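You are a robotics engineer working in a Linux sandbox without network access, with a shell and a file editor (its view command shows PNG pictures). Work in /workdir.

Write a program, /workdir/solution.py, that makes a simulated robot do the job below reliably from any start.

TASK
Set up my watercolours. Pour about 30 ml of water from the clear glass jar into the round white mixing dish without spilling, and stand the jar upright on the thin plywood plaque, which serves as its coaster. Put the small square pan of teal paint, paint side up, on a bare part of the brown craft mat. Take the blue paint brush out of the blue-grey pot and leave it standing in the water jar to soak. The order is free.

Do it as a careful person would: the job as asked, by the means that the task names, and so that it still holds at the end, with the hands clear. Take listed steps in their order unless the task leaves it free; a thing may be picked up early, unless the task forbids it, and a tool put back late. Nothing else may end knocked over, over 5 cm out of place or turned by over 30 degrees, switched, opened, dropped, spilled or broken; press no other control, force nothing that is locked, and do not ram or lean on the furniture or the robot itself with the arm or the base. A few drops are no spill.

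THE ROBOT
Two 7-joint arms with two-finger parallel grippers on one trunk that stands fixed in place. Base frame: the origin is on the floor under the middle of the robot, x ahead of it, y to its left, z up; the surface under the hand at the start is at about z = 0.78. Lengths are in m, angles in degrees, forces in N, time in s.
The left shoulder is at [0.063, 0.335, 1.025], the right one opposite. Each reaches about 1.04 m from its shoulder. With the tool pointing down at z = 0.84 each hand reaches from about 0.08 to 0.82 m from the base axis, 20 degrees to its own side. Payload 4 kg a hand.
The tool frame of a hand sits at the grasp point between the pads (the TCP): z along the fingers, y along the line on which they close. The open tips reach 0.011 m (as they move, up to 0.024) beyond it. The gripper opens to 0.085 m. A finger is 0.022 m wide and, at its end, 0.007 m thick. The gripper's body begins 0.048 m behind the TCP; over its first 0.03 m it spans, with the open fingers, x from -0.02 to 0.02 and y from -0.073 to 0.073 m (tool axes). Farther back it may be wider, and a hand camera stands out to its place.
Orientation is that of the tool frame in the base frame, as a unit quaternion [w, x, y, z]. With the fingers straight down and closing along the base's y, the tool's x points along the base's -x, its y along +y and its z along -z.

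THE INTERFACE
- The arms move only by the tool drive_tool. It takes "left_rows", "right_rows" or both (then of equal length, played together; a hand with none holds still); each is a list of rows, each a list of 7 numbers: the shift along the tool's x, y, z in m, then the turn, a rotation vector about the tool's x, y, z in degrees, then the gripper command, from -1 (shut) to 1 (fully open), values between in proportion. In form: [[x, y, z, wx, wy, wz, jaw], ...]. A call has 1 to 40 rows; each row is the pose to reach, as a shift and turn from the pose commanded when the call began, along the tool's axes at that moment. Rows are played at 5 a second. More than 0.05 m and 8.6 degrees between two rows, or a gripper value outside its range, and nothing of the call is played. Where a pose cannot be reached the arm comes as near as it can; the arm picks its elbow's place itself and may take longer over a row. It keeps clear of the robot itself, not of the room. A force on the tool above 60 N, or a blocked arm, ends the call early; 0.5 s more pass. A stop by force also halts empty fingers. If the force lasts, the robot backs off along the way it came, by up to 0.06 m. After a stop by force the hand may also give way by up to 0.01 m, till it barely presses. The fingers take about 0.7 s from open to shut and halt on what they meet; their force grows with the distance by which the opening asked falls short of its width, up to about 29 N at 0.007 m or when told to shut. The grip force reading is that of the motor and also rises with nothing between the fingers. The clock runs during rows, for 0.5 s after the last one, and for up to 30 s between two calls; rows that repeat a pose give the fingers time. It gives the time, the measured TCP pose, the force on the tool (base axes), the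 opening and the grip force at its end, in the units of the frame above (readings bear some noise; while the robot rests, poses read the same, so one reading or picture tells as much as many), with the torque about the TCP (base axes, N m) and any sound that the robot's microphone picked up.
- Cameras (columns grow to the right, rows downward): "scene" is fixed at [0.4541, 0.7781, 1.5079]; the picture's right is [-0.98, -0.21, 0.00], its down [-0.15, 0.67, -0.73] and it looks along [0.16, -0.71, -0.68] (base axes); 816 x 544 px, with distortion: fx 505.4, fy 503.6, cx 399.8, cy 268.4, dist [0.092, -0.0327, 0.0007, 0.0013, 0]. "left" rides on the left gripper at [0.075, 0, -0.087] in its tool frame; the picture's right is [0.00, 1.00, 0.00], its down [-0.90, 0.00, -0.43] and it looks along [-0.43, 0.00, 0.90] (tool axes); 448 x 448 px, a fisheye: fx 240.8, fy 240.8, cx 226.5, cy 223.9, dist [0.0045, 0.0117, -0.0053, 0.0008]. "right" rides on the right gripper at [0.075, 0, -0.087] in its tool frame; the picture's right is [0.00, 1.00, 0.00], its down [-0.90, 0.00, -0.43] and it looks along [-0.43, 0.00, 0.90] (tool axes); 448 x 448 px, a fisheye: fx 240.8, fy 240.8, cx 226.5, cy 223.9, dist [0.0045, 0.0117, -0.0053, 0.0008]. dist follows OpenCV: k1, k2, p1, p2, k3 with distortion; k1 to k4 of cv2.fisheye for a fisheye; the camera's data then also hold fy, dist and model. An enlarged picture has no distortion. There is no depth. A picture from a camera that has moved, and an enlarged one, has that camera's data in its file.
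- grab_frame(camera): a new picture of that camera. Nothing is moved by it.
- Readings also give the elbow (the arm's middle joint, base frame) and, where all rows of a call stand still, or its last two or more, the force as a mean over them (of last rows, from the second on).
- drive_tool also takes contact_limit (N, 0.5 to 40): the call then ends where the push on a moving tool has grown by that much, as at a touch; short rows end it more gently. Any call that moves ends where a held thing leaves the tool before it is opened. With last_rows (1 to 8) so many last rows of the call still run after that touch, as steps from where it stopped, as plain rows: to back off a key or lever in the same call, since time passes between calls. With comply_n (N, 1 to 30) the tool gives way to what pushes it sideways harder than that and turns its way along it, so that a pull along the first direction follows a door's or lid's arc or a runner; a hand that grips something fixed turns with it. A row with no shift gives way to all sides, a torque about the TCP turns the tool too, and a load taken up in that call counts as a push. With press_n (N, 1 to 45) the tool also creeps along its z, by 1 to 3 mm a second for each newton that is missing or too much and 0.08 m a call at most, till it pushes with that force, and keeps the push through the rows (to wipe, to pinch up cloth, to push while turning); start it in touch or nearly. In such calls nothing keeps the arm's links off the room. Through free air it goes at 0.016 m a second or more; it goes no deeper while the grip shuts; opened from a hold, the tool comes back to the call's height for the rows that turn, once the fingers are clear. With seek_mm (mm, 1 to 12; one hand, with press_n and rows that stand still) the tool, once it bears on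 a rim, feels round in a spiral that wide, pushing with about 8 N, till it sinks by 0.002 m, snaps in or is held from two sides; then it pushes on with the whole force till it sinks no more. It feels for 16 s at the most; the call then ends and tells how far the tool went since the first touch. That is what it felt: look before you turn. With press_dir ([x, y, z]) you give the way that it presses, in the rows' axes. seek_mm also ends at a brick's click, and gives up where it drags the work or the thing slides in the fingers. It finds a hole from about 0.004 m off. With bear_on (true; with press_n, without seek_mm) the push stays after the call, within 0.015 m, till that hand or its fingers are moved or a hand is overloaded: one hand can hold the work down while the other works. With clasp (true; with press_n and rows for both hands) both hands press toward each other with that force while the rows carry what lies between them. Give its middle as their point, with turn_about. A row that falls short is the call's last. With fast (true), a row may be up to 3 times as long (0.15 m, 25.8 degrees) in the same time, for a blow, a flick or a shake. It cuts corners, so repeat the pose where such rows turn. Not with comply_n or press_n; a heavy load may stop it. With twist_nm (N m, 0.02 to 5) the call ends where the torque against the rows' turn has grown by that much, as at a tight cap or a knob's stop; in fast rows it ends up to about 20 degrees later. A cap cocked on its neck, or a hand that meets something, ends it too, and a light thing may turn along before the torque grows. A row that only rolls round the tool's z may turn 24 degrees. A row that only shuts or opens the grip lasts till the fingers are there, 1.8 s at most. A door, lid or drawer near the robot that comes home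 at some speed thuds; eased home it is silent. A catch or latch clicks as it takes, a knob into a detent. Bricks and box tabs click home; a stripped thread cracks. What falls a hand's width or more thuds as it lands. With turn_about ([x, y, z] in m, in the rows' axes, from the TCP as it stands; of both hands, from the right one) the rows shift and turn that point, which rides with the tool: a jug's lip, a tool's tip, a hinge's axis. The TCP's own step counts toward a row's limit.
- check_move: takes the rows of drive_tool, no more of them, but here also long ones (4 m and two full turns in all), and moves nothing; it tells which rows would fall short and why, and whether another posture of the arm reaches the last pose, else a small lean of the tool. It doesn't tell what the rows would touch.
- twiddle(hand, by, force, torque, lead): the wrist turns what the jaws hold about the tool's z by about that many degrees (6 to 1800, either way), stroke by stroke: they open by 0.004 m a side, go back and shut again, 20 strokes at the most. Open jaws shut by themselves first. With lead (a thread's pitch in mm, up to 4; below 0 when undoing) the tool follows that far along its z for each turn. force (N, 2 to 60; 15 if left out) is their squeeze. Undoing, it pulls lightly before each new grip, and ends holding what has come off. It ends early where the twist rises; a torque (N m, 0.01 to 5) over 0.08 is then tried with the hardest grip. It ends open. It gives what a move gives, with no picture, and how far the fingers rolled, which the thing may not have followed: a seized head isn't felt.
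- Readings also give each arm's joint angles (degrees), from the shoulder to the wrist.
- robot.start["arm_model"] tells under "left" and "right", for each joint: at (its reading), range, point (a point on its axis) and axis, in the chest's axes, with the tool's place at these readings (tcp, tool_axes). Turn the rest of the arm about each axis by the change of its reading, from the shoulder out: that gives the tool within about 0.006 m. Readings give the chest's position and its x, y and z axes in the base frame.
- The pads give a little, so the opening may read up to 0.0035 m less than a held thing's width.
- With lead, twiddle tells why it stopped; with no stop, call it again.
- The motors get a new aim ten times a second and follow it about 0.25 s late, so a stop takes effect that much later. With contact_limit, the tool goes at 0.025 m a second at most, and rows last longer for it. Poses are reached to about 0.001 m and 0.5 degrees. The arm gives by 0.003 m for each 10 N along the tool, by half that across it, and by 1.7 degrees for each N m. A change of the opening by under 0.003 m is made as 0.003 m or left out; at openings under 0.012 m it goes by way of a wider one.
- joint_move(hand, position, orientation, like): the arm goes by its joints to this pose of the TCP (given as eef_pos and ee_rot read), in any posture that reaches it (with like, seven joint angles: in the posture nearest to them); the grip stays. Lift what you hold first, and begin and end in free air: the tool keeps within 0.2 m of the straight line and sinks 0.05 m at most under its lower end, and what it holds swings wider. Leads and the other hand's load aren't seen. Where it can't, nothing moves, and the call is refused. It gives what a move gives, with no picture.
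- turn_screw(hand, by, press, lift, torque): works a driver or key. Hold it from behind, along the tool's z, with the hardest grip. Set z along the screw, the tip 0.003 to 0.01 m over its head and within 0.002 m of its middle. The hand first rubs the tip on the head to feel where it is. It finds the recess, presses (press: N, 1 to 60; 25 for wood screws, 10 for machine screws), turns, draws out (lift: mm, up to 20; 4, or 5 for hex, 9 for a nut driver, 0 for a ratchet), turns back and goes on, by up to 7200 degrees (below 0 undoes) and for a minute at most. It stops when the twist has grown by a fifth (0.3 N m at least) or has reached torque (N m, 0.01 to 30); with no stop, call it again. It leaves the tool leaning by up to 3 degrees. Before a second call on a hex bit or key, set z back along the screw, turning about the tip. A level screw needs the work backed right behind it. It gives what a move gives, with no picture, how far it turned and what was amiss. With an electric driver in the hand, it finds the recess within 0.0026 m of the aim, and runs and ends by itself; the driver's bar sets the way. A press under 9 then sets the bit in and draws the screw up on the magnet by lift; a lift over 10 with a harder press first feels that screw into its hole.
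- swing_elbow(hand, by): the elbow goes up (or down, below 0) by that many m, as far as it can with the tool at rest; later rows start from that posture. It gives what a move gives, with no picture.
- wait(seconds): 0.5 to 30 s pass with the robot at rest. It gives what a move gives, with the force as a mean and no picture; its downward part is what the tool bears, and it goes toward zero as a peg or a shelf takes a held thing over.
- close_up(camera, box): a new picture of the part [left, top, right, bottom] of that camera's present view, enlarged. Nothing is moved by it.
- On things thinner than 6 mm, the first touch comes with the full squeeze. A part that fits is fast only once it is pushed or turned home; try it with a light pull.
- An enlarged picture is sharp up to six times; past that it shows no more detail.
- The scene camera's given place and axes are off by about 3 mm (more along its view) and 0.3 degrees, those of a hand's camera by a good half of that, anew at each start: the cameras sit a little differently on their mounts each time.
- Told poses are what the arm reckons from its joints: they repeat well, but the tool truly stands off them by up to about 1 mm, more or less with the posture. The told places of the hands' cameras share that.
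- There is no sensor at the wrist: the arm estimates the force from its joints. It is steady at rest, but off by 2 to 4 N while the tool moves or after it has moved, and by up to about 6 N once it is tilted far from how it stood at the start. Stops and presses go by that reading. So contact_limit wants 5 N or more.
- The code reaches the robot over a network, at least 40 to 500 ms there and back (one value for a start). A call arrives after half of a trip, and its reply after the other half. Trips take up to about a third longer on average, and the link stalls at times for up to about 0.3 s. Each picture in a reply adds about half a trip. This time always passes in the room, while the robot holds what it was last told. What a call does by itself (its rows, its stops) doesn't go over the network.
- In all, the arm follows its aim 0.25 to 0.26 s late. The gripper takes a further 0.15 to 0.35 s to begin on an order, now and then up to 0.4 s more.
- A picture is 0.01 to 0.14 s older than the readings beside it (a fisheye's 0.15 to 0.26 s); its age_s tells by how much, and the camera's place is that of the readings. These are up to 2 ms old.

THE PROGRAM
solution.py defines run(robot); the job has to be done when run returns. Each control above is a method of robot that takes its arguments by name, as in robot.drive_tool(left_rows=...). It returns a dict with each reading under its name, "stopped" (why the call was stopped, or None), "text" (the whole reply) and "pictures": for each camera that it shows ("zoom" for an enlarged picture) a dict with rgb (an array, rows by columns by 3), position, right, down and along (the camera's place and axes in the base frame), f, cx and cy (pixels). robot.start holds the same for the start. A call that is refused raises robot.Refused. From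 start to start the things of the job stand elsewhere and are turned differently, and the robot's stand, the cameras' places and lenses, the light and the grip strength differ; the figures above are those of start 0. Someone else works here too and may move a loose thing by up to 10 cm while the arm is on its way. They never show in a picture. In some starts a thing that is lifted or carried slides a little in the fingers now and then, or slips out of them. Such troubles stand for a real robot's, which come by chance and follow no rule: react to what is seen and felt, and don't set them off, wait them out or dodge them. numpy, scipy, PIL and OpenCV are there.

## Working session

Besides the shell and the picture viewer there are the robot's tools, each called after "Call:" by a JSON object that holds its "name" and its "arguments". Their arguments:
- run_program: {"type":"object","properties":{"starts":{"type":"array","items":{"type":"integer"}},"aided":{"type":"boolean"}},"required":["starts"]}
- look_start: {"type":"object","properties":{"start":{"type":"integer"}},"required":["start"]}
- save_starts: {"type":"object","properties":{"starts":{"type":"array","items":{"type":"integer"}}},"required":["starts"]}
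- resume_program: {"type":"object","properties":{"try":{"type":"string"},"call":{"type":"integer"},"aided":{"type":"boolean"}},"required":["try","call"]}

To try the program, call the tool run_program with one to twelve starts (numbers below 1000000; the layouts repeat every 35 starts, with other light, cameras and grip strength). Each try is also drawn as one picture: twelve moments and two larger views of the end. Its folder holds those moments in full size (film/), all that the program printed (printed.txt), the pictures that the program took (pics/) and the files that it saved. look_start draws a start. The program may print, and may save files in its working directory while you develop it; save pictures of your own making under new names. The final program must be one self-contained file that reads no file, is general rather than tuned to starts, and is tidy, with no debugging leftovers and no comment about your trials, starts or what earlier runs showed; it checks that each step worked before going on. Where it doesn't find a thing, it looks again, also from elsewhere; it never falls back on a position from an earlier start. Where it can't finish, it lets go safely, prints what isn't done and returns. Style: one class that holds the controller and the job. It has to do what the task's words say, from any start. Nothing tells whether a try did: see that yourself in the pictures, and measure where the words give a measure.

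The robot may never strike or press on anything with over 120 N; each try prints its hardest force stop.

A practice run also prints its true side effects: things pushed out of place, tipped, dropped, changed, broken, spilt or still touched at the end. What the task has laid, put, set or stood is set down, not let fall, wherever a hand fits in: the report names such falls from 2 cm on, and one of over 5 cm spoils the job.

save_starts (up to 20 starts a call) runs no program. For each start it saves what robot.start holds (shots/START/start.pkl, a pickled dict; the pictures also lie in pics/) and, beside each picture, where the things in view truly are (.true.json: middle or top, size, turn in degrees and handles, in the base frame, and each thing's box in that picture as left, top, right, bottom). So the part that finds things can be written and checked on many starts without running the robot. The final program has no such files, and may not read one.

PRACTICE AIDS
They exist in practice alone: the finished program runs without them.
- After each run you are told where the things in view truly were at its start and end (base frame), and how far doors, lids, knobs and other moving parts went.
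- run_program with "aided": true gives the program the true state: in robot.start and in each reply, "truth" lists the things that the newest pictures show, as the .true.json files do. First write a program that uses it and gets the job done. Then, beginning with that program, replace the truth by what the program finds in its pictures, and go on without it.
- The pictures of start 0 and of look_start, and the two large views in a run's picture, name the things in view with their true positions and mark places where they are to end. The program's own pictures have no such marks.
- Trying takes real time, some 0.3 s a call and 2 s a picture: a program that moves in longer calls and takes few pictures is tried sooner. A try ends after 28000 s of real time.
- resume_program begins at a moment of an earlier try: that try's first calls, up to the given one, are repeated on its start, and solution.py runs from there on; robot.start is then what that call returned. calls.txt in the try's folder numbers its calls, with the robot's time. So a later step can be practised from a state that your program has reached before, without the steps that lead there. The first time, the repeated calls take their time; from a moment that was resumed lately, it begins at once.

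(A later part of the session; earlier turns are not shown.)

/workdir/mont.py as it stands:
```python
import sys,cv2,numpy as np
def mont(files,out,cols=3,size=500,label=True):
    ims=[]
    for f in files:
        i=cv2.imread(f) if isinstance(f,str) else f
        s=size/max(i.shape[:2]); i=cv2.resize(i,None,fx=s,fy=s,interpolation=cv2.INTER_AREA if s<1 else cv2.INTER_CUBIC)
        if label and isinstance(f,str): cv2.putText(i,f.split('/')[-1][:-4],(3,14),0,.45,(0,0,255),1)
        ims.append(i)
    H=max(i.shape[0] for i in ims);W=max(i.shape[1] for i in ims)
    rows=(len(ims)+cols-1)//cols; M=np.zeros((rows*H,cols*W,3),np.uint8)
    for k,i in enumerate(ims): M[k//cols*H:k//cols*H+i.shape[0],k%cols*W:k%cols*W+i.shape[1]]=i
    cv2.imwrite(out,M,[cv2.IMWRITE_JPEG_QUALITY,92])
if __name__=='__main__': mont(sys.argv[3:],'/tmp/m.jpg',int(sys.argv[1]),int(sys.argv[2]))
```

View /tmp/m.jpg

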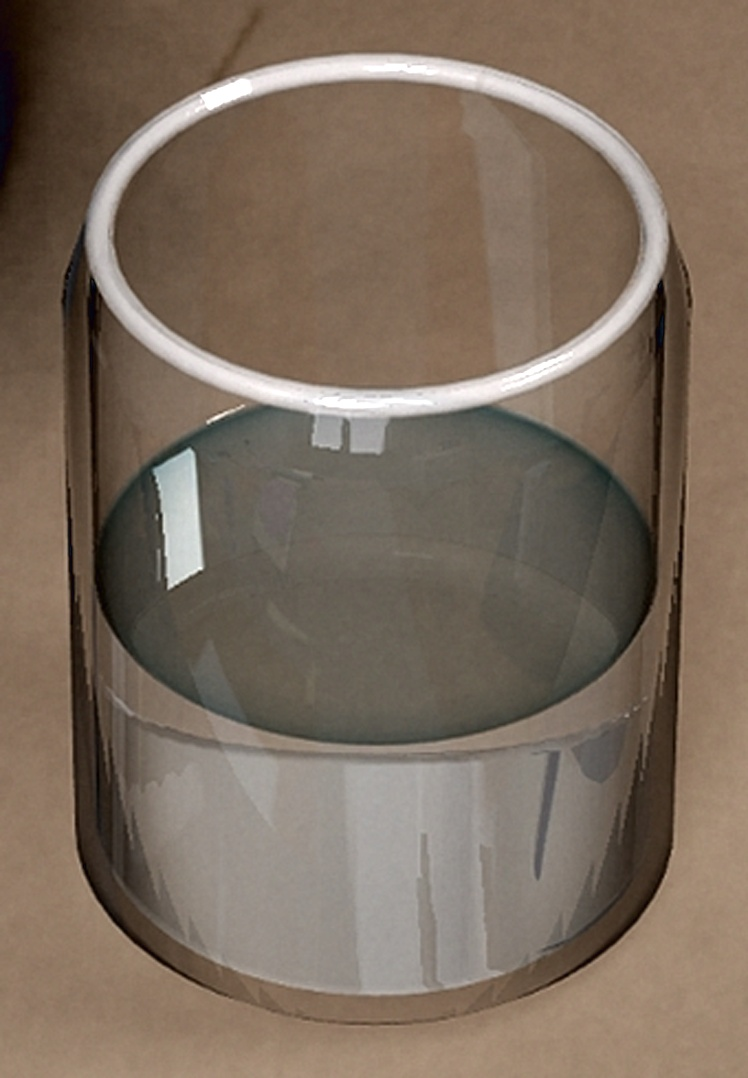

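```bash
mkdir -p /workdir/dev; cd /workdir; cat > dev/base.py <<'E'
import numpy as np, cv2, json, pickle
from scipy.spatial.transform import Rotation as Rot
UP=np.array([0,0,1.])
def attitude(az,lean):
    a,b=np.radians(az),np.radians(lean)
    z=np.array([np.sin(b)*np.cos(a),np.sin(b)*np.sin(a),-np.cos(b)]); x=np.array([np.cos(b)*np.cos(a),np.cos(b)*np.sin(a),np.sin(b)])
    return np.stack([x,np.cross(z,x),z],1)
def heading(az): return np.array([np.cos(np.radians(az)),np.sin(np.radians(az)),0])
def project(pic,P):
    d=np.asarray(P)-pic['position']; x,y,z=d@pic['right'],d@pic['down'],d@pic['along']
    k=pic.get('dist'); 
    if pic.get('model')=='fisheye':
        r=np.hypot(x,y)+1e-12; t=np.arctan2(r,z); s=t*(1+k[0]*t**2+k[1]*t**4+k[2]*t**6+k[3]*t**8)/r; x,y=x*s,y*s
    else:
        z=np.maximum(z,1e-3); x,y=x/z,y/z
        if k is not None:
            r2=x*x+y*y; s=1+k[0]*r2+k[1]*r2*r2
            x,y=x*s+2*k[2]*x*y+k[3]*(r2+2*x*x),y*s+k[2]*(r2+2*y*y)+2*k[3]*x*y
    return np.stack([pic['cx']+pic['f']*x,pic['cy']+pic.get('fy',pic['f'])*y],-1)
class Base:
    def __init__(s,robot):
        s.robot=robot; s.state=dict(robot.start); s.jaw={'left':1,'right':1}; s.n=0
        s.T={}; s.note(robot.start)
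    def note(s,r):
        for t in r.get('truth',[]):
            if 'centre' in t or t['name']=='craft mat': s.T[t['name']]=t
    def call(s,name,**kw):
        r=getattr(s.robot,name)(**kw); s.n+=1
        s.state.update({k:v for k,v in r.items() if k!='pictures'}); s.note(r)
        if r.get('stopped'): print('STOP',name,r['stopped'])
        return r
    def pose(s,h):
        w,x,y,z=s.state[h+'_ee_rot']; return np.array(s.state[h+'_eef_pos']),Rot.from_quat([x,y,z,w]).as_matrix()
    def rows(s,h,poses):
        p0,R0=s.pose(h)
        return [[*map(float,R0.T@(p-p0)),*map(float,Rot.from_matrix(R0.T@R).as_rotvec(degrees=True)),s.jaw[h]] for p,R in poses]
    def follow(s,h,poses,**kw):
        for i in range(0,len(poses),40):
            r=s.call('drive_tool',**{h+'_rows':s.rows(h,poses[i:i+40])},**kw)
            if r['stopped']: break
        return r
    def line(s,a,b,step=.04,turn=7):
        rv=Rot.from_matrix(a[1].T@b[1]).as_rotvec()
        n=int(np.ceil(1.5*max(np.linalg.norm(b[0]-a[0])/step,np.degrees(np.linalg.norm(rv))/turn,.5)))
        t=np.arange(1,n+1)/n; t=t*t*(3-2*t)
        return [(a[0]+u*(b[0]-a[0]),a[1]@Rot.from_rotvec(rv*u).as_matrix()) for u in t]
    def go(s,h,p,R,step=.04,turn=7,**kw):
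        r=s.follow(h,s.line(s.pose(h),(np.array(p),R),step,turn),**kw)
        q,Q=s.pose(h)
        print('go',h,np.round(p,3),'err',np.round((q-p)*1000,1),round(np.degrees(Rot.from_matrix(Q.T@R).magnitude()),2),s.state[h+'_joint angles'],'F',s.state[h+'_force'],'t',s.state['t'])
        return r
    def grip(s,h,j):
        s.jaw[h]=j; r=s.call('drive_tool',**{h+'_rows':[[0,0,0,0,0,0,j]]*3}); print('grip',s.state[h+'_gripper_width'],s.state[h+'_grasp_force']); return r
    def jm(s,h,p,R,like):
        x,y,z,w=Rot.from_matrix(R).as_quat()
        r=s.call('joint_move',hand=h,position=list(map(float,p)),orientation=[w,x,y,z],like=list(map(float,like)))
        print('jm',h,s.state[h+'_eef_pos'],s.state[h+'_joint angles'],s.state['t']); return r
    def save(s,tag,pic):
        pickle.dump(dict(pic=pic,truth=s.T,state={k:v for k,v in s.state.items() if k not in('pictures','truth')}),open(f'{s.n:03d}_{tag}.pkl','wb')); return pic
    def grab(s,cam,tag=''):
        return s.save(cam+tag,s.call('grab_frame',camera=cam)['pictures'][cam])
    def camera(s,cam):
        pic=dict(s.robot.start['pictures'][cam])
        if cam!='scene':
            p,R=s.pose(cam); pic.update(position=p+R@[.075,0,-.087],right=R[:,1],down=R@[-.903,0,-.43],along=R@[-.43,0,.903])
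        return pic
    def zoom(s,cam,P,rad,tag=''):
        c=s.camera(cam); u,v=project(c,P); h=rad/np.linalg.norm(np.array(P)-c['position'])*c['f']
        H,W=c['rgb'].shape[:2]
        return s.save('z'+cam+tag,s.call('close_up',camera=cam,box=[max(u-h,0),max(v-h,0),min(u+h,W),min(v+h,H)])['pictures']['zoom'])
E
cat > solution.py <<'E'
import sys,os; sys.path.insert(0,'/workdir/dev')
from base import *
def run(robot):
    print(os.getcwd())
    s=Base(robot); T=s.T
    jar=np.array(T['water jar']['centre']); jar[2]=.78; dish=np.array(T['mixing dish']['centre']); dish[2]=.78
    s.jm('right',[.35,-.45,1.15],attitude(-20,10),[-20,0,0,90,0,80,0])
    s.jm('left',[.45,.05,1.12],attitude(-30,25),[35,0,0,90,0,60,0])
    s.grab('left'); s.grab('right')
    h='left'; az=-60; B=55; R=attitude(az,B); g=jar+[0,0,.068]-R[:,2]*.002
    s.go(h,g-R[:,2]*.1+[0,0,.03],R); s.grab(h); s.zoom(h,jar+[0,0,.05],.065); s.zoom('scene',jar+[0,0,.05],.07)
    s.go(h,g-R[:,2]*.06,R)
    s.go(h,g,R,contact_limit=8); s.grab(h)
    s.grip(h,-1); s.zoom(h,jar+[0,0,.07],.06); s.zoom('scene',jar+[0,0,.05],.09); print(T['water jar'])
    s.go(h,g+[0,0,.045],R,step=.02); s.zoom(h,jar+[0,0,.115],.06); print(T['water jar'])
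    az=40
    def pp(th):
        R=attitude(az,B-th); d=heading(az); t=np.radians(th)
        ax=UP*np.cos(t)+d*np.sin(t); side=d*np.cos(t)-UP*np.sin(t)
        lipz=.78+max(.008+.095*np.cos(t)+.004*np.sin(t),.036+.04/np.tan(max(t,.01)) if th>45 else .036+.095*np.cos(t) if th<1 else 0)
        lipz=max(lipz,.78+.012+.095*np.cos(t))
        back=np.interp(th,[0,45,90],[.06,.012,.012])
        lip=dish+UP*(lipz-.78)-d*back
        return lip-side*.033-ax*.027-R[:,2]*.002,R
    p,R=pp(0)
    s.go(h,p+[0,0,.03],R,step=.02,turn=5)
    s.go(h,p,R,step=.02); s.grab(h); s.zoom(h,p,.06)
    s.follow(h,[pp(t) for t in np.arange(2,51,2)])
    for th in [50,54,57,60,62,64,66]:
        s.go(h,*pp(th),turn=1); s.grab(h,f'_{th}'); s.zoom('scene',dish+[0,0,.04],.09,f'_{th}'); print(th,T['water jar'])
        s.call('wait',seconds=2)
    s.grab(h)
    s.follow(h,[pp(t) for t in np.arange(64,-1,-2)])
    s.zoom(h,p,.06); s.zoom(h,dish,.06);s.zoom('scene',dish+[0,0,.04],.09)
    s.go(h,p-[0,0,.011],R,step=.01); s.grip(h,1); s.go(h,p-R[:,2]*.1,R); s.zoom('scene',dish+[0,0,.04],.09)
E
```

```text
(no output)
```

Call:
{"name": "run_program", "arguments": {"starts": [0], "aided": true}}

```text
start 0: the program ran to its end; ended at 87 s after 58 calls; force stops 0; side effects: spilled 8 ml or g; something was spilt; picture: runs/005_start0/film.png
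truly, at the start (base frame, m): water jar middle [0.625, -0.042, 0.827], turned -100.0 degrees; mixing dish middle [0.575, 0.078, 0.793], turned -8.0 degrees; front plaque face top [0.556, -0.366, 0.784], turned 142.0 degrees; paint pan middle [0.581, 0.253, 0.787], turned 125.0 degrees; craft mat top [0.85, 0.28, 0.78], turned -90.0 degrees; paint brush middle [0.743, -0.184, 0.88], turned -90.0 degrees; water jar top [0.625, -0.042, 0.786], turned -100.0 degrees; plywood plaque middle [0.556, -0.366, 0.782], turned 139.0 degrees; brush pot middle [0.743, -0.158, 0.832], turned -90.0 degrees
truly, at the end (base frame, m): water jar middle [0.509, 0.02, 0.827], turned 0.0 degrees; mixing dish middle [0.575, 0.078, 0.793], turned -8.0 degrees; front plaque face top [0.556, -0.366, 0.784], turned 142.0 degrees; paint pan middle [0.581, 0.253, 0.787], turned 125.0 degrees; craft mat top [0.85, 0.28, 0.78], turned -90.0 degrees; paint brush middle [0.743, -0.184, 0.88], turned -90.0 degrees; water jar top [0.509, 0.02, 0.786], turned 0.0 degrees; ink bottle cap middle [0.718, 0.021, 0.829], turned -140.0 degrees; ink bottle middle [0.718, 0.021, 0.806], turned -140.0 degrees; brush pot middle [0.743, -0.158, 0.832], turned -90.0 degrees; plywood plaque middle [0.556, -0.366, 0.782], turned 139.0 degrees; marker middle [0.813, 0.029, 0.787], turned -73.0 degrees
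74, 0.074, 0.095], 'yaw': -101.0, 'tilt': 1, 'foot_top_z': [0.824, 0.92]}
go left [0.503 0.017 0.915] err [-0.1 -1.  -0.4] 0.28 [38.9, 56.6, -44.2, 85.1, -99.9, -100.0, 36.8] F [3.5, 1.3, -0.9] t 35.8
go left [0.503 0.017 0.885] err [-0.2  0.9 -0.4] 0.15 [39.3, 59.1, -42.9, 86.2, -98.9, -98.2, 33.7] F [1.8, 1.4, 0.9] t 37.0
go left [0.534 0.043 0.863] err [ 0.2  0.1 -0.1] 0.22 [3.4, 59.8, -66.7, 79.0, -120.6, -78.1, 67.5] F [0.5, 0.8, -2.9] t 43.8
50 {'name': 'water jar', 'centre': [0.522, 0.033, 0.847], 'size': [0.074, 0.074, 0.095], 'yaw': -13.0, 'tilt': 50, 'foot_top_z': [0.776, 0.917]}
go left [0.534 0.044 0.861] err [-0.1  0.9 -0.5] 0.42 [1.1, 61.2, -68.3, 77.9, -122.7, -77.7, 70.0] F [1.2, -0.7, -3.4] t 48.7
54 {'name': 'water jar', 'centre': [0.521, 0.034, 0.845], 'size': [0.074, 0.074, 0.095], 'yaw': -16.0, 'tilt': 54, 'foot_top_z': [0.775, 0.915]}
go left [0.535 0.044 0.859] err [-0.5 -0.7 -0.2] 0.36 [0.3, 62.4, -69.2, 76.4, -124.0, -78.2, 72.0] F [-0.7, -1.0, -3.9] t 53.4
57 {'name': 'water jar', 'centre': [0.521, 0.033, 0.844], 'size': [0.074, 0.074, 0.095], 'yaw': -17.0, 'tilt': 57, 'foot_top_z': [0.775, 0.914]}
go left [0.535 0.045 0.857] err [-0.1 -0.7  0.3] 0.25 [-1.0, 63.9, -70.3, 74.8, -125.8, -78.7, 74.5] F [-0.3, -2.1, -5.2] t 58.0
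60 {'name': 'water jar', 'centre': [0.521, 0.032, 0.843], 'size': [0.074, 0.074, 0.095], 'yaw': -20.0, 'tilt': 60, 'foot_top_z': [0.774, 0.912]}
go left [0.536 0.045 0.856] err [0.5 0.9 0.1] 0.14 [-2.2, 64.7, -71.1, 74.3, -126.7, -78.6, 76.0] F [1.3, -1.2, -4.5] t 62.4
62 {'name': 'water jar', 'centre': [0.522, 0.034, 0.843], 'size': [0.074, 0.074, 0.095], 'yaw': -21.0, 'tilt': 62, 'foot_top_z': [0.775, 0.911]}
go left [0.536 0.046 0.855] err [-0.4 -0.8 -0.5] 0.2 [-2.7, 65.6, -71.7, 73.4, -127.6, -78.9, 77.1] F [0.7, -2.6, -3.8] t 66.9
64 {'name': 'water jar', 'centre': [0.521, 0.033, 0.843], 'size': [0.074, 0.074, 0.095], 'yaw': -23.0, 'tilt': 64, 'foot_top_z': [0.775, 0.91]}
go left [0.537 0.046 0.855] err [-0.3 -0.5  0.4] 0.23 [-3.5, 66.6, -72.5, 72.0, -128.9, -79.7, 79.0] F [0.8, 0.5, -4.5] t 71.3
66 {'name': 'water jar', 'centre': [0.522, 0.034, 0.843], 'size': [0.074, 0.074, 0.095], 'yaw': -25.0, 'tilt': 66, 'foot_top_z': [0.776, 0.91]}
go left [0.503 0.017 0.874] err [ 0.2 -0.3 -0.2] 0.14 [39.9, 59.7, -41.6, 86.1, -99.2, -96.8, 33.2] F [1.9, 3.2, 1.0] t 83.4
grip 0.0851 0.1
go left [ 0.44  -0.035  0.943] err [-0.6 -0.3  0.5] 0.33 [50.7, 54.0, -39.1, 79.2, -108.1, -102.8, 37.4] F [2.3, -0.1, 2.5] t 86.7
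```

```bash
cd /workdir; head -12 runs/005_start0/printed.txt | cut -c1-220; ls runs/005_start0 runs/005_start0/pics | grep -v json | tr '\n' ' '; P=runs/005_start0/pics; python3 mont.py 4 440 $(ls $P/*left.png $P/*right.png | grep -v 000_ ) 
```

```text
/workdir/runs/005_start0
jm right [0.3504, -0.4497, 1.1498] [-25.2, -7.3, -1.9, 95.1, -0.6, 82.2, 3.6] 8.1
jm left [0.4497, 0.0499, 1.1204] [38.9, 5.2, 1.4, 92.6, 3.7, 57.4, -8.7] 16.5
go left [0.583 0.03  0.937] err [ 1.1  0.  -0.3] 0.19 [-27.0, 51.6, -61.5, 111.7, -28.2, -3.2, 83.2] F [1.7, 2.6, -1.8] t 20.2
go left [0.6   0.002 0.884] err [-0.5 -1.  -0.6] 0.19 [-21.3, 60.6, -59.7, 109.2, -24.2, -10.1, 84.2] F [1.4, 1.9, -1.5] t 22.1
go left [ 0.624 -0.041  0.849] err [0.  0.7 0.7] 0.19 [-14.3, 66.0, -57.1, 102.3, -25.2, -11.6, 86.3] F [0.8, 1.3, 0.2] t 25.1
grip 0.0736 28.5
{'name': 'water jar', 'centre': [0.625, -0.042, 0.827], 'size': [0.074, 0.074, 0.095], 'yaw': -100.0, 'tilt': 0, 'foot_top_z': [0.78, 0.875]}
go left [ 0.624 -0.041  0.894] err [ 0.5  0.6 -0.3] 0.49 [-13.6, 58.4, -55.1, 101.4, -28.6, -5.8, 83.3] F [0.9, 1.4, -5.6] t 28.7
{'name': 'water jar', 'centre': [0.626, -0.043, 0.872], 'size': [0.074, 0.074, 0.095], 'yaw': -101.0, 'tilt': 1, 'foot_top_z': [0.824, 0.92]}
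go left [0.503 0.017 0.915] err [-0.1 -1.  -0.4] 0.28 [38.9, 56.6, -44.2, 85.1, -99.9, -100.0, 36.8] F [3.5, 1.3, -0.9] t 35.8
go left [0.503 0.017 0.885] err [-0.2  0.9 -0.4] 0.15 [39.3, 59.1, -42.9, 86.2, -98.9, -98.2, 33.7] F [1.8, 1.4, 0.9] t 37.0
runs/005_start0: 003_left.pkl 004_right.pkl 006_left.pkl 007_zleft.pkl 008_zscene.pkl 011_left.pkl 013_zleft.pkl 014_zscene.pkl 016_zleft.pkl 019_left.pkl 020_zleft.pkl 023_left_50.pkl 024_zscene_50.pkl 027_left_54.pkl 028_zscene_54.pkl 031_left_57.pkl 032_zscene_57.pkl 035_left_60.pkl 036_zscene_60.pkl 039_left_62.pkl 040_zscene_62.pkl 043_left_64.pkl 044_zscene_64.pkl 047_left_66.pkl 048_zscene_66.pkl 050_left.pkl 052_zleft.pkl 053_zleft.pkl 054_zscene.pkl 058_zscene.pkl calls.txt film film.png pics printed.txt solution.py  runs/005_start0/pics: 000_left.png 000_right.png 000_scene.png 005_left.png 006_right.png 008_left.png 009_zoom.png 010_zoom.png 014_left.png 016_zoom.png 017_zoom.png 020_zoom.png 024_left.png 025_zoom.png 029_left.png 030_zoom.png 034_left.png 035_zoom.png 038_left.png 039_zoom.png 043_left.png 044_zoom.png 048_left.png 049_zoom.png 052_left.png 053_zoom.png 057_left.png 058_zoom.png 060_left.png 063_zoom.png 064_zoom.png 065_zoom.png 069_zoom.png 
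```

View /tmp/m.jpg

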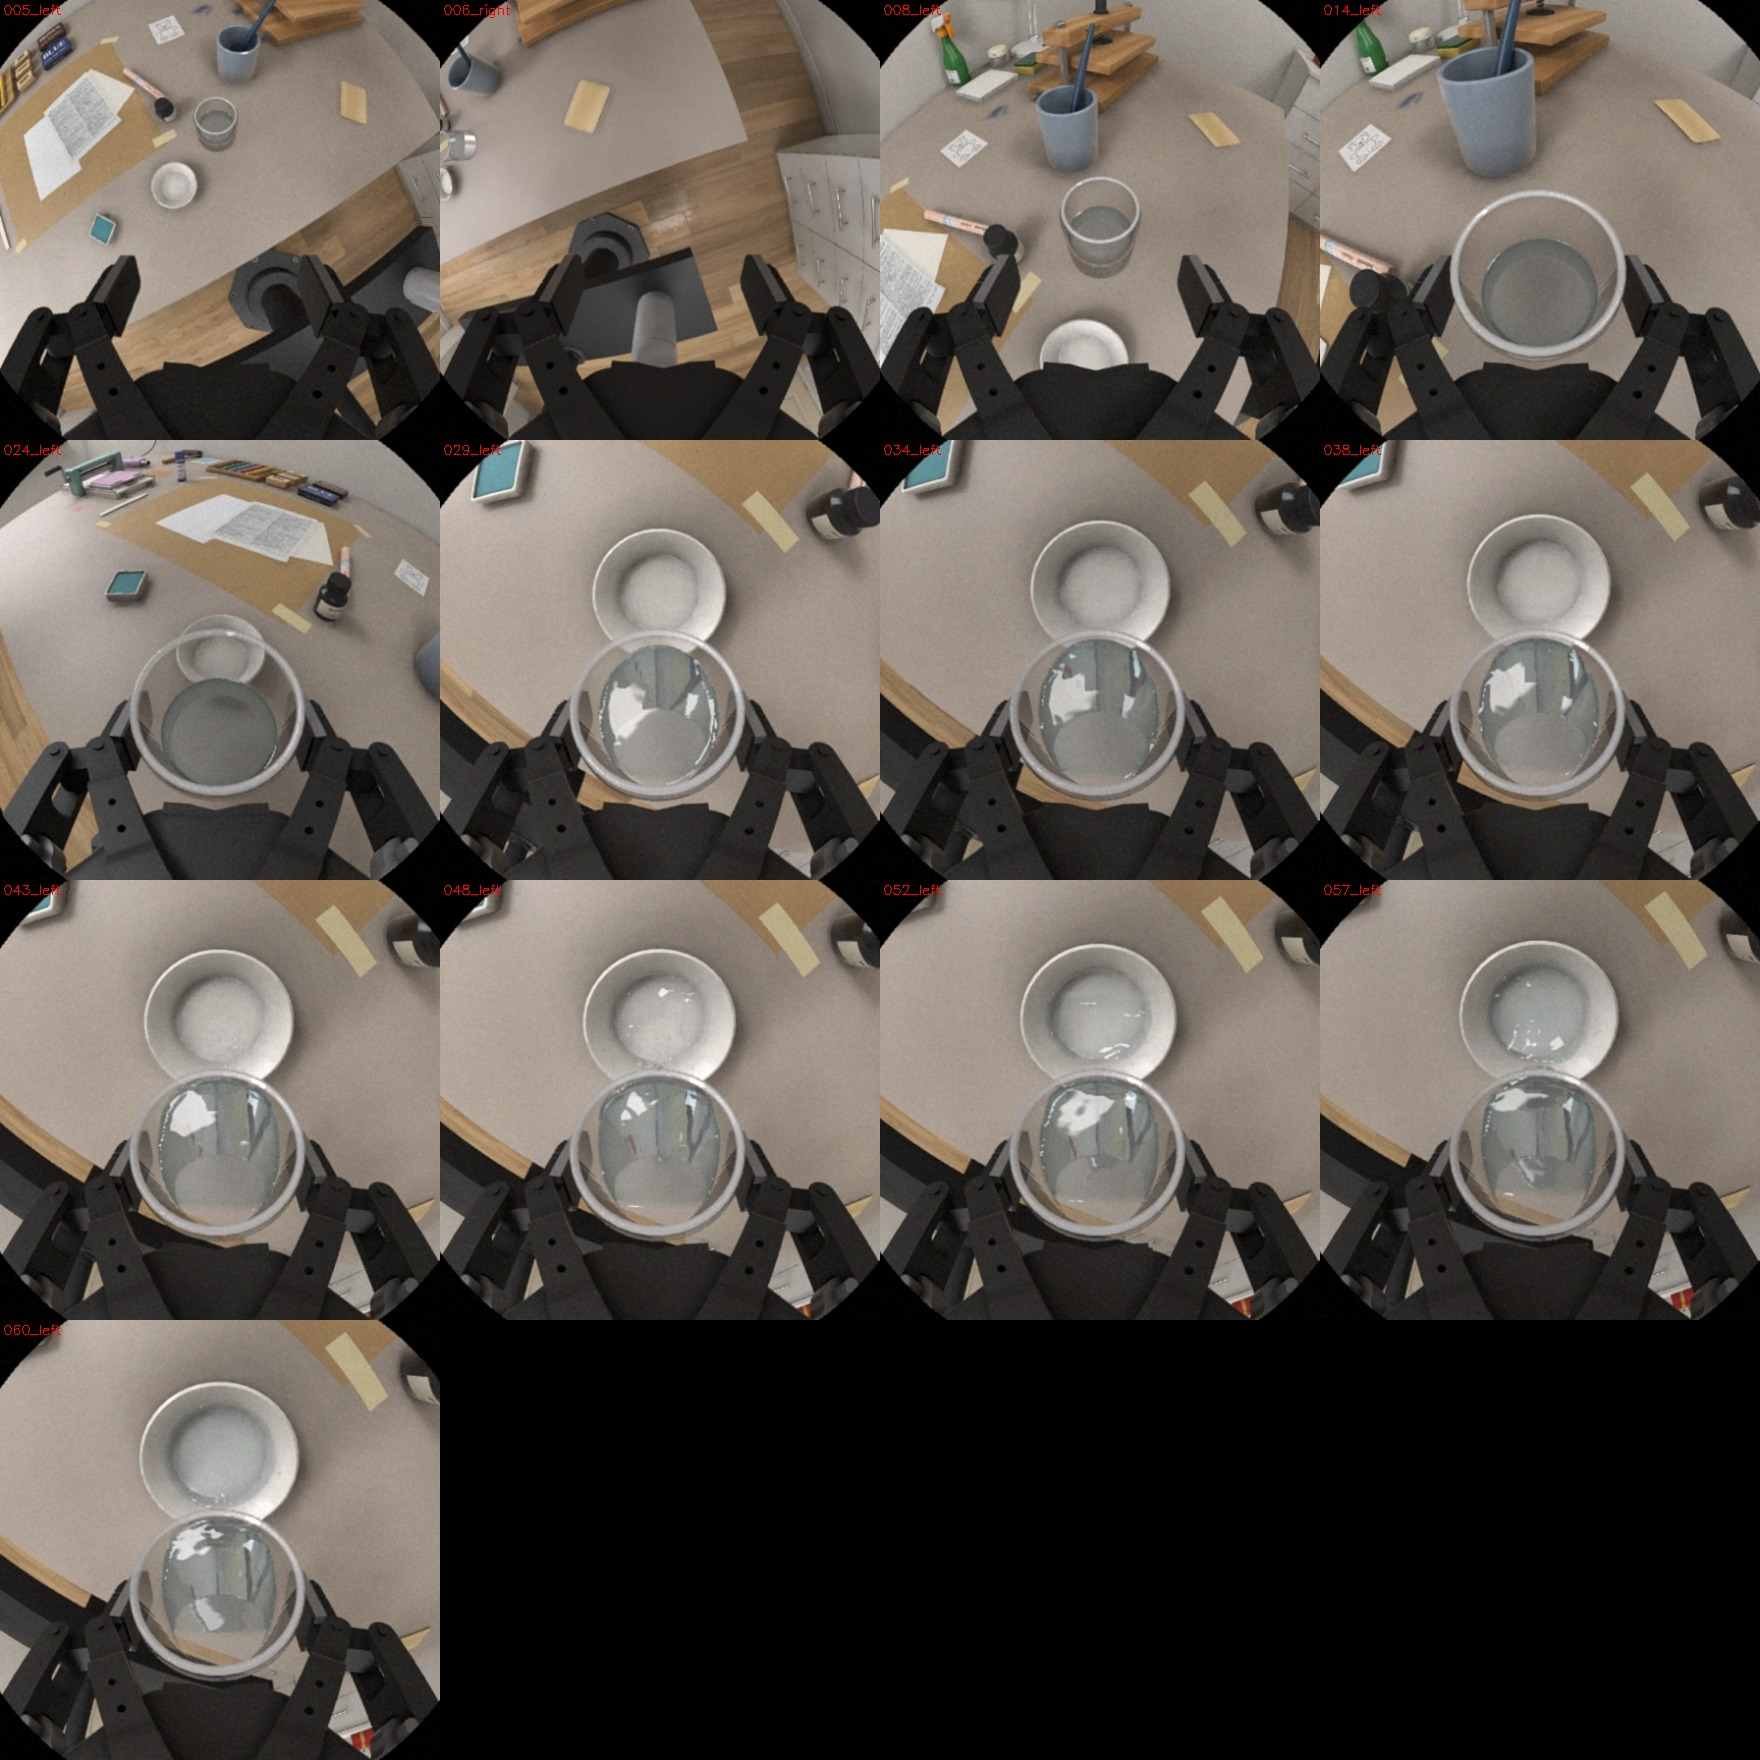

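```bash
cd /workdir; P=runs/005_start0/pics; python3 mont.py 3 600 $P/0{39,44,49,53,58,69}_zoom.png 
```

```text
(no output)
```

View /tmp/m.jpg

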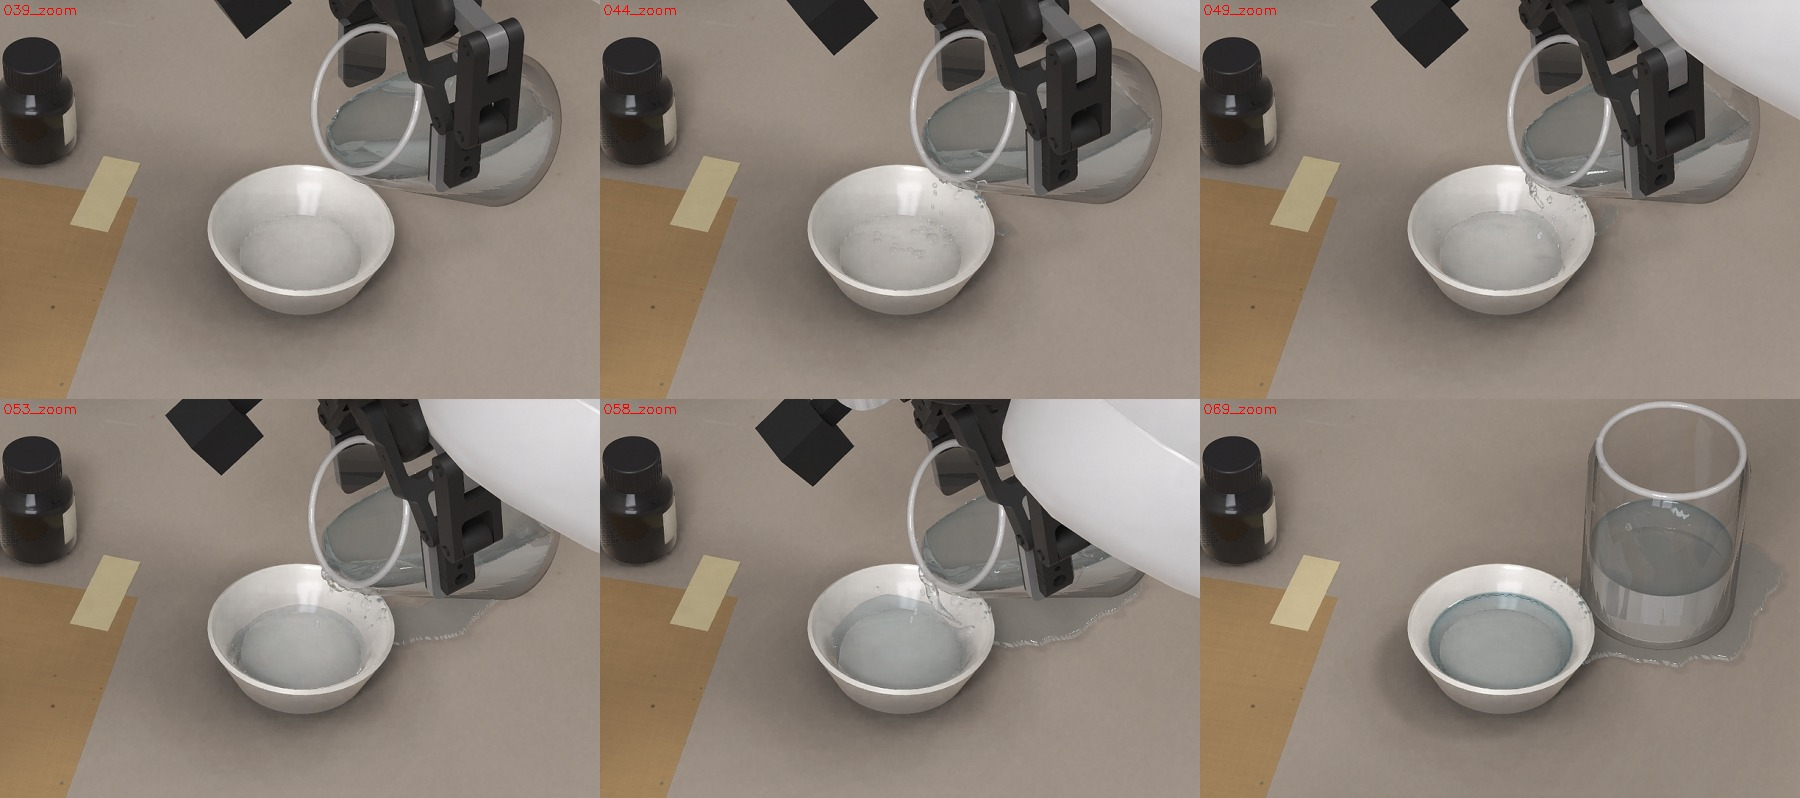

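```bash
cd /workdir; P=runs/005_start0/pics; python3 mont.py 3 560 $P/0{09,16,20,25,63,64}_zoom.png 
```

```text
(no output)
```

View /tmp/m.jpg

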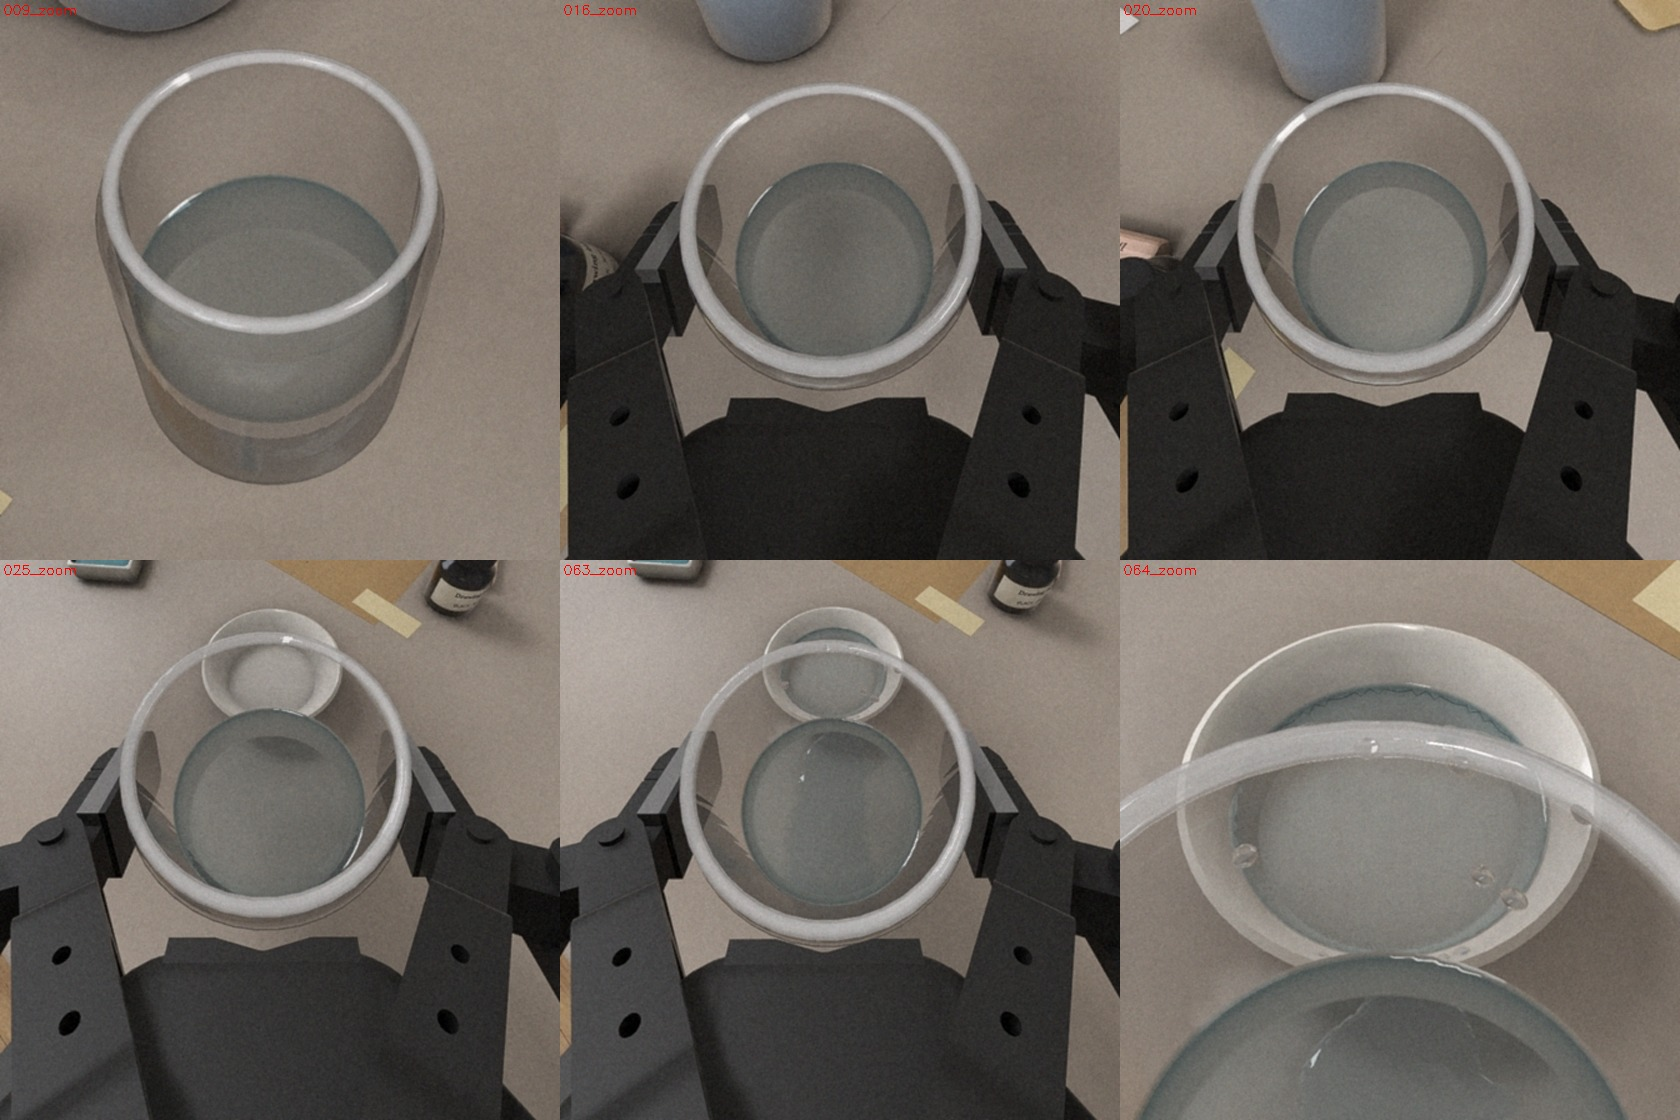

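```bash
cd /workdir; cat > dev/vis.py <<'E'
from base import *
from scipy import ndimage as ndi
def unit(v): return v/np.linalg.norm(v,axis=-1,keepdims=True)
def sample(pic,img,P):
    uv=project(pic,P).astype(np.float32); sh=uv.shape[:-1]; uv=uv.reshape(-1,sh[-1],2)
    return cv2.remap(img,uv,None,cv2.INTER_LINEAR,borderMode=cv2.BORDER_CONSTANT,borderValue=(np.nan,)*4).reshape(sh+img.shape[2:])
def logimg(pic,w): return np.log(pic['rgb'].astype(np.float32)+8)@np.float32(w)
def circle(c,r,axis=UP,n=96):
    a=np.arange(n)*2*np.pi/n; u=unit(np.cross([0,1,0],axis)); v=np.cross(axis,u)
    return np.asarray(c)+r*(np.cos(a)[:,None]*u+np.sin(a)[:,None]*v)
def respond(pic,img,P,reach,half,step=.00015,blur=.0004):
    T=unit(np.roll(P,-1,0)-np.roll(P,1,0)); N=unit(np.cross(T,pic['position']-P))
    m=int(reach/step); k=int(round(half/step)); pad=k+int(3*blur/step)+1
    s=np.arange(-m-pad,m+pad+1)*step
    v=np.mean([sample(pic,img,(P+a*T)[:,None]+s[:,None]*N[:,None]) for a in(-.0007,0,.0007)],0)
    g=np.nan_to_num(-ndi.gaussian_filter1d(v,blur/step,axis=1,order=1)*blur/step*2.5)
    if k: 
        a,b=np.roll(g,-k,1),-np.roll(g,k,1); g=np.minimum(a,b)+.25*(a+b)
    return N,s[pad:-pad],g[:,pad:-pad]
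def fit(pic,img,shape,x,reaches=(.004,.002,.001,.0006),half=0,floor=.03):
    x=np.array(x,float)
    for reach in reaches:
        P=shape(x); N,s,g=respond(pic,img,P,reach,half)
        i=np.clip(g.argmax(1),1,len(s)-2); K=np.arange(len(P)); a,b,c=g[K,i-1],g[K,i],g[K,i+1]
        off=s[i]+np.clip(.5*(a-c)/np.minimum(a-2*b+c,-1e-9),-1,1)*(s[1]-s[0])
        w0=np.clip(b/floor-1,0,1)
        J=np.stack([((shape(x+1e-5*e)-P)*N).sum(1)/1e-5 for e in np.eye(len(x))],1)
        d=np.zeros(len(x))
        for sc in np.geomspace(reach,reach/4,6):
            w=w0/(1+((off-J@d)/sc)**2)**2
            d=np.linalg.solve(J.T@(J*w[:,None])+1e-7*np.eye(len(x)),J.T@(w*off))
        x+=d
    res=off-J@d
    return x,float(np.mean(w0*(abs(res)<.0004))),float(np.median(b))
def draw(pic,curves,scale=1):
    im=cv2.resize(pic['rgb'][...,::-1].copy(),None,fx=scale,fy=scale,interpolation=cv2.INTER_CUBIC)
    for C in curves:
        for u,v in (project(pic,C)+.5)*scale-.5: cv2.circle(im,(int(round(u*8)),int(round(v*8))),6,(0,0,255),-1,cv2.LINE_AA,3)
    return im
E
cat > /tmp/a.py <<'E'
import sys; sys.path[:0]=['/workdir/dev','/workdir']
from vis import *; from mont import mont
np.set_printoptions(precision=4,suppress=True)
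ims=[]
for f in ['008_zscene','058_zscene','007_zleft','013_zleft','020_zleft','052_zleft']:
    D=pickle.load(open(f'runs/005_start0/{f}.pkl','rb')); pic=D['pic']; c=np.array(D['truth']['water jar']['centre'])
    B=logimg(pic,[0,0,1]); W=logimg(pic,[-1.5,0,.5])
    x,q,g=fit(pic,B,lambda x:circle([x[0],x[1],c[2]+.046],x[2]),[c[0],c[1],.0325],(.012,.006,.003,.001,.0006),half=.0015)
    print(f,'rim',x-[c[0],c[1],0],q,g,[round(fit(pic,B,lambda x:circle([x[0],x[1],c[2]+.046],x[2]),x,(.001,),half=h)[2],3) for h in(.0012,.00135,.0015,.00165,.0018,.00195)])
    rim=np.array([x[0],x[1],c[2]+.046])
    zs=np.arange(.03,.08,.0005); sc=[np.clip(respond(pic,W,circle(rim-UP*z,.0335),.0006,0)[2].max(1),0,.2).mean() for z in zs]
    y,q,g=fit(pic,W,lambda y:circle(rim-UP*y[0],y[1]),[zs[np.argmax(sc)],.0335],(.002,.001,.0006))
    print('   water',y,q,g)
    o=fit(pic,logimg(pic,[-.3,-.4,-.3]),lambda y:circle(rim-UP*y[0],y[1]),[.0935,.0365],(.002,.001,.0006)); print('   base',o)
    ims.append(draw(pic,[circle(rim,x[2]),circle(rim-UP*y[0],y[1]),circle(rim-UP*o[0][0],o[0][1])]))
mont(ims,'/tmp/m.jpg',3,500)
for f in ['036_zscene_60','058_zscene','023_left_50']:
    D=pickle.load(open(f'runs/005_start0/{f}.pkl','rb')); pic=D['pic']; c=np.array(D['truth']['mixing dish']['centre'])
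    x,q,g=fit(pic,logimg(pic,[0,0,1]),lambda x:circle([x[0],x[1],.805],x[2]),[c[0],c[1],.0425],(.008,.004,.002,.001,.0006)); print(f,x-[c[0],c[1],0],q,g)
    if f[:3]=='058':
        print(fit(pic,logimg(pic,[-1.5,0,.5]),lambda y:circle([x[0],x[1],y[0]],y[1]),[.793,.033],(.004,.002,.001,.0006)))
E
python3 /tmp/a.py
```

```text
008_zscene rim [-0.0031  0.0031  0.0347] 0.3229166567325592 0.04624398052692413 [0.081, 0.067, 0.065, 0.061, 0.056, 0.06]
   water [0.0479 0.0326] 0.21875 0.13534988462924957
   base (array([0.0905, 0.0361]), 0.20788557827472687, 0.03183607757091522)
058_zscene rim [0.0002 0.0009 0.0323] 0.9791666865348816 0.5366822481155396 [0.454, 0.514, 0.538, 0.506, 0.429, 0.317]
   water [0.0593 0.0337] 0.9166666865348816 0.268831342458725
   base (array([0.091 , 0.0371]), 0.5071536302566528, 0.10251224040985107)
007_zleft rim [ 0.002  -0.0005  0.033 ] 1.0 0.5048167705535889 [0.449, 0.495, 0.504, 0.459, 0.369, 0.257]
   water [0.0514 0.0346] 0.8526181578636169 0.3007866144180298
   base (array([0.0922, 0.0382]), 0.44068607687950134, 0.11082886904478073)
013_zleft rim [0.0021 0.     0.0338] 1.0 0.5492439270019531 [0.449, 0.507, 0.549, 0.559, 0.53, 0.429]
   water [0.0521 0.0352] 0.7083333134651184 0.2950466573238373
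   base (array([0.0869, 0.0335]), 0.12462570518255234, 0.016861671581864357)
020_zleft rim [-0.0011 -0.0001  0.0336] 0.9375 0.4772840142250061 [0.419, 0.472, 0.477, 0.474, 0.45, 0.406]
   water [0.0513 0.0345] 0.6145833134651184 0.3212404251098633
   base (array([0.0797, 0.0337]), 0.15625, 0.005129540339112282)
052_zleft rim [-0.0036 -0.0017  0.0338] 0.8645833134651184 0.49193665385246277 [0.437, 0.473, 0.493, 0.492, 0.466, 0.409]
   water [0.0456 0.031 ] 0.7291666865348816 0.31230616569519043
   base (array([0.1054, 0.0389]), 0.13158078491687775, 0.006529892794787884)
036_zscene_60 [-0.0011  0.0032  0.0425] 0.8854166865348816 0.5102841854095459
058_zscene [-0.0011  0.0033  0.0425] 0.96875 0.5671426057815552
(array([0.7955, 0.033 ]), 0.71875, 0.45177286863327026)
023_left_50 [-0.0007  0.0004  0.0434] 0.8158841133117676 0.33080554008483887
```

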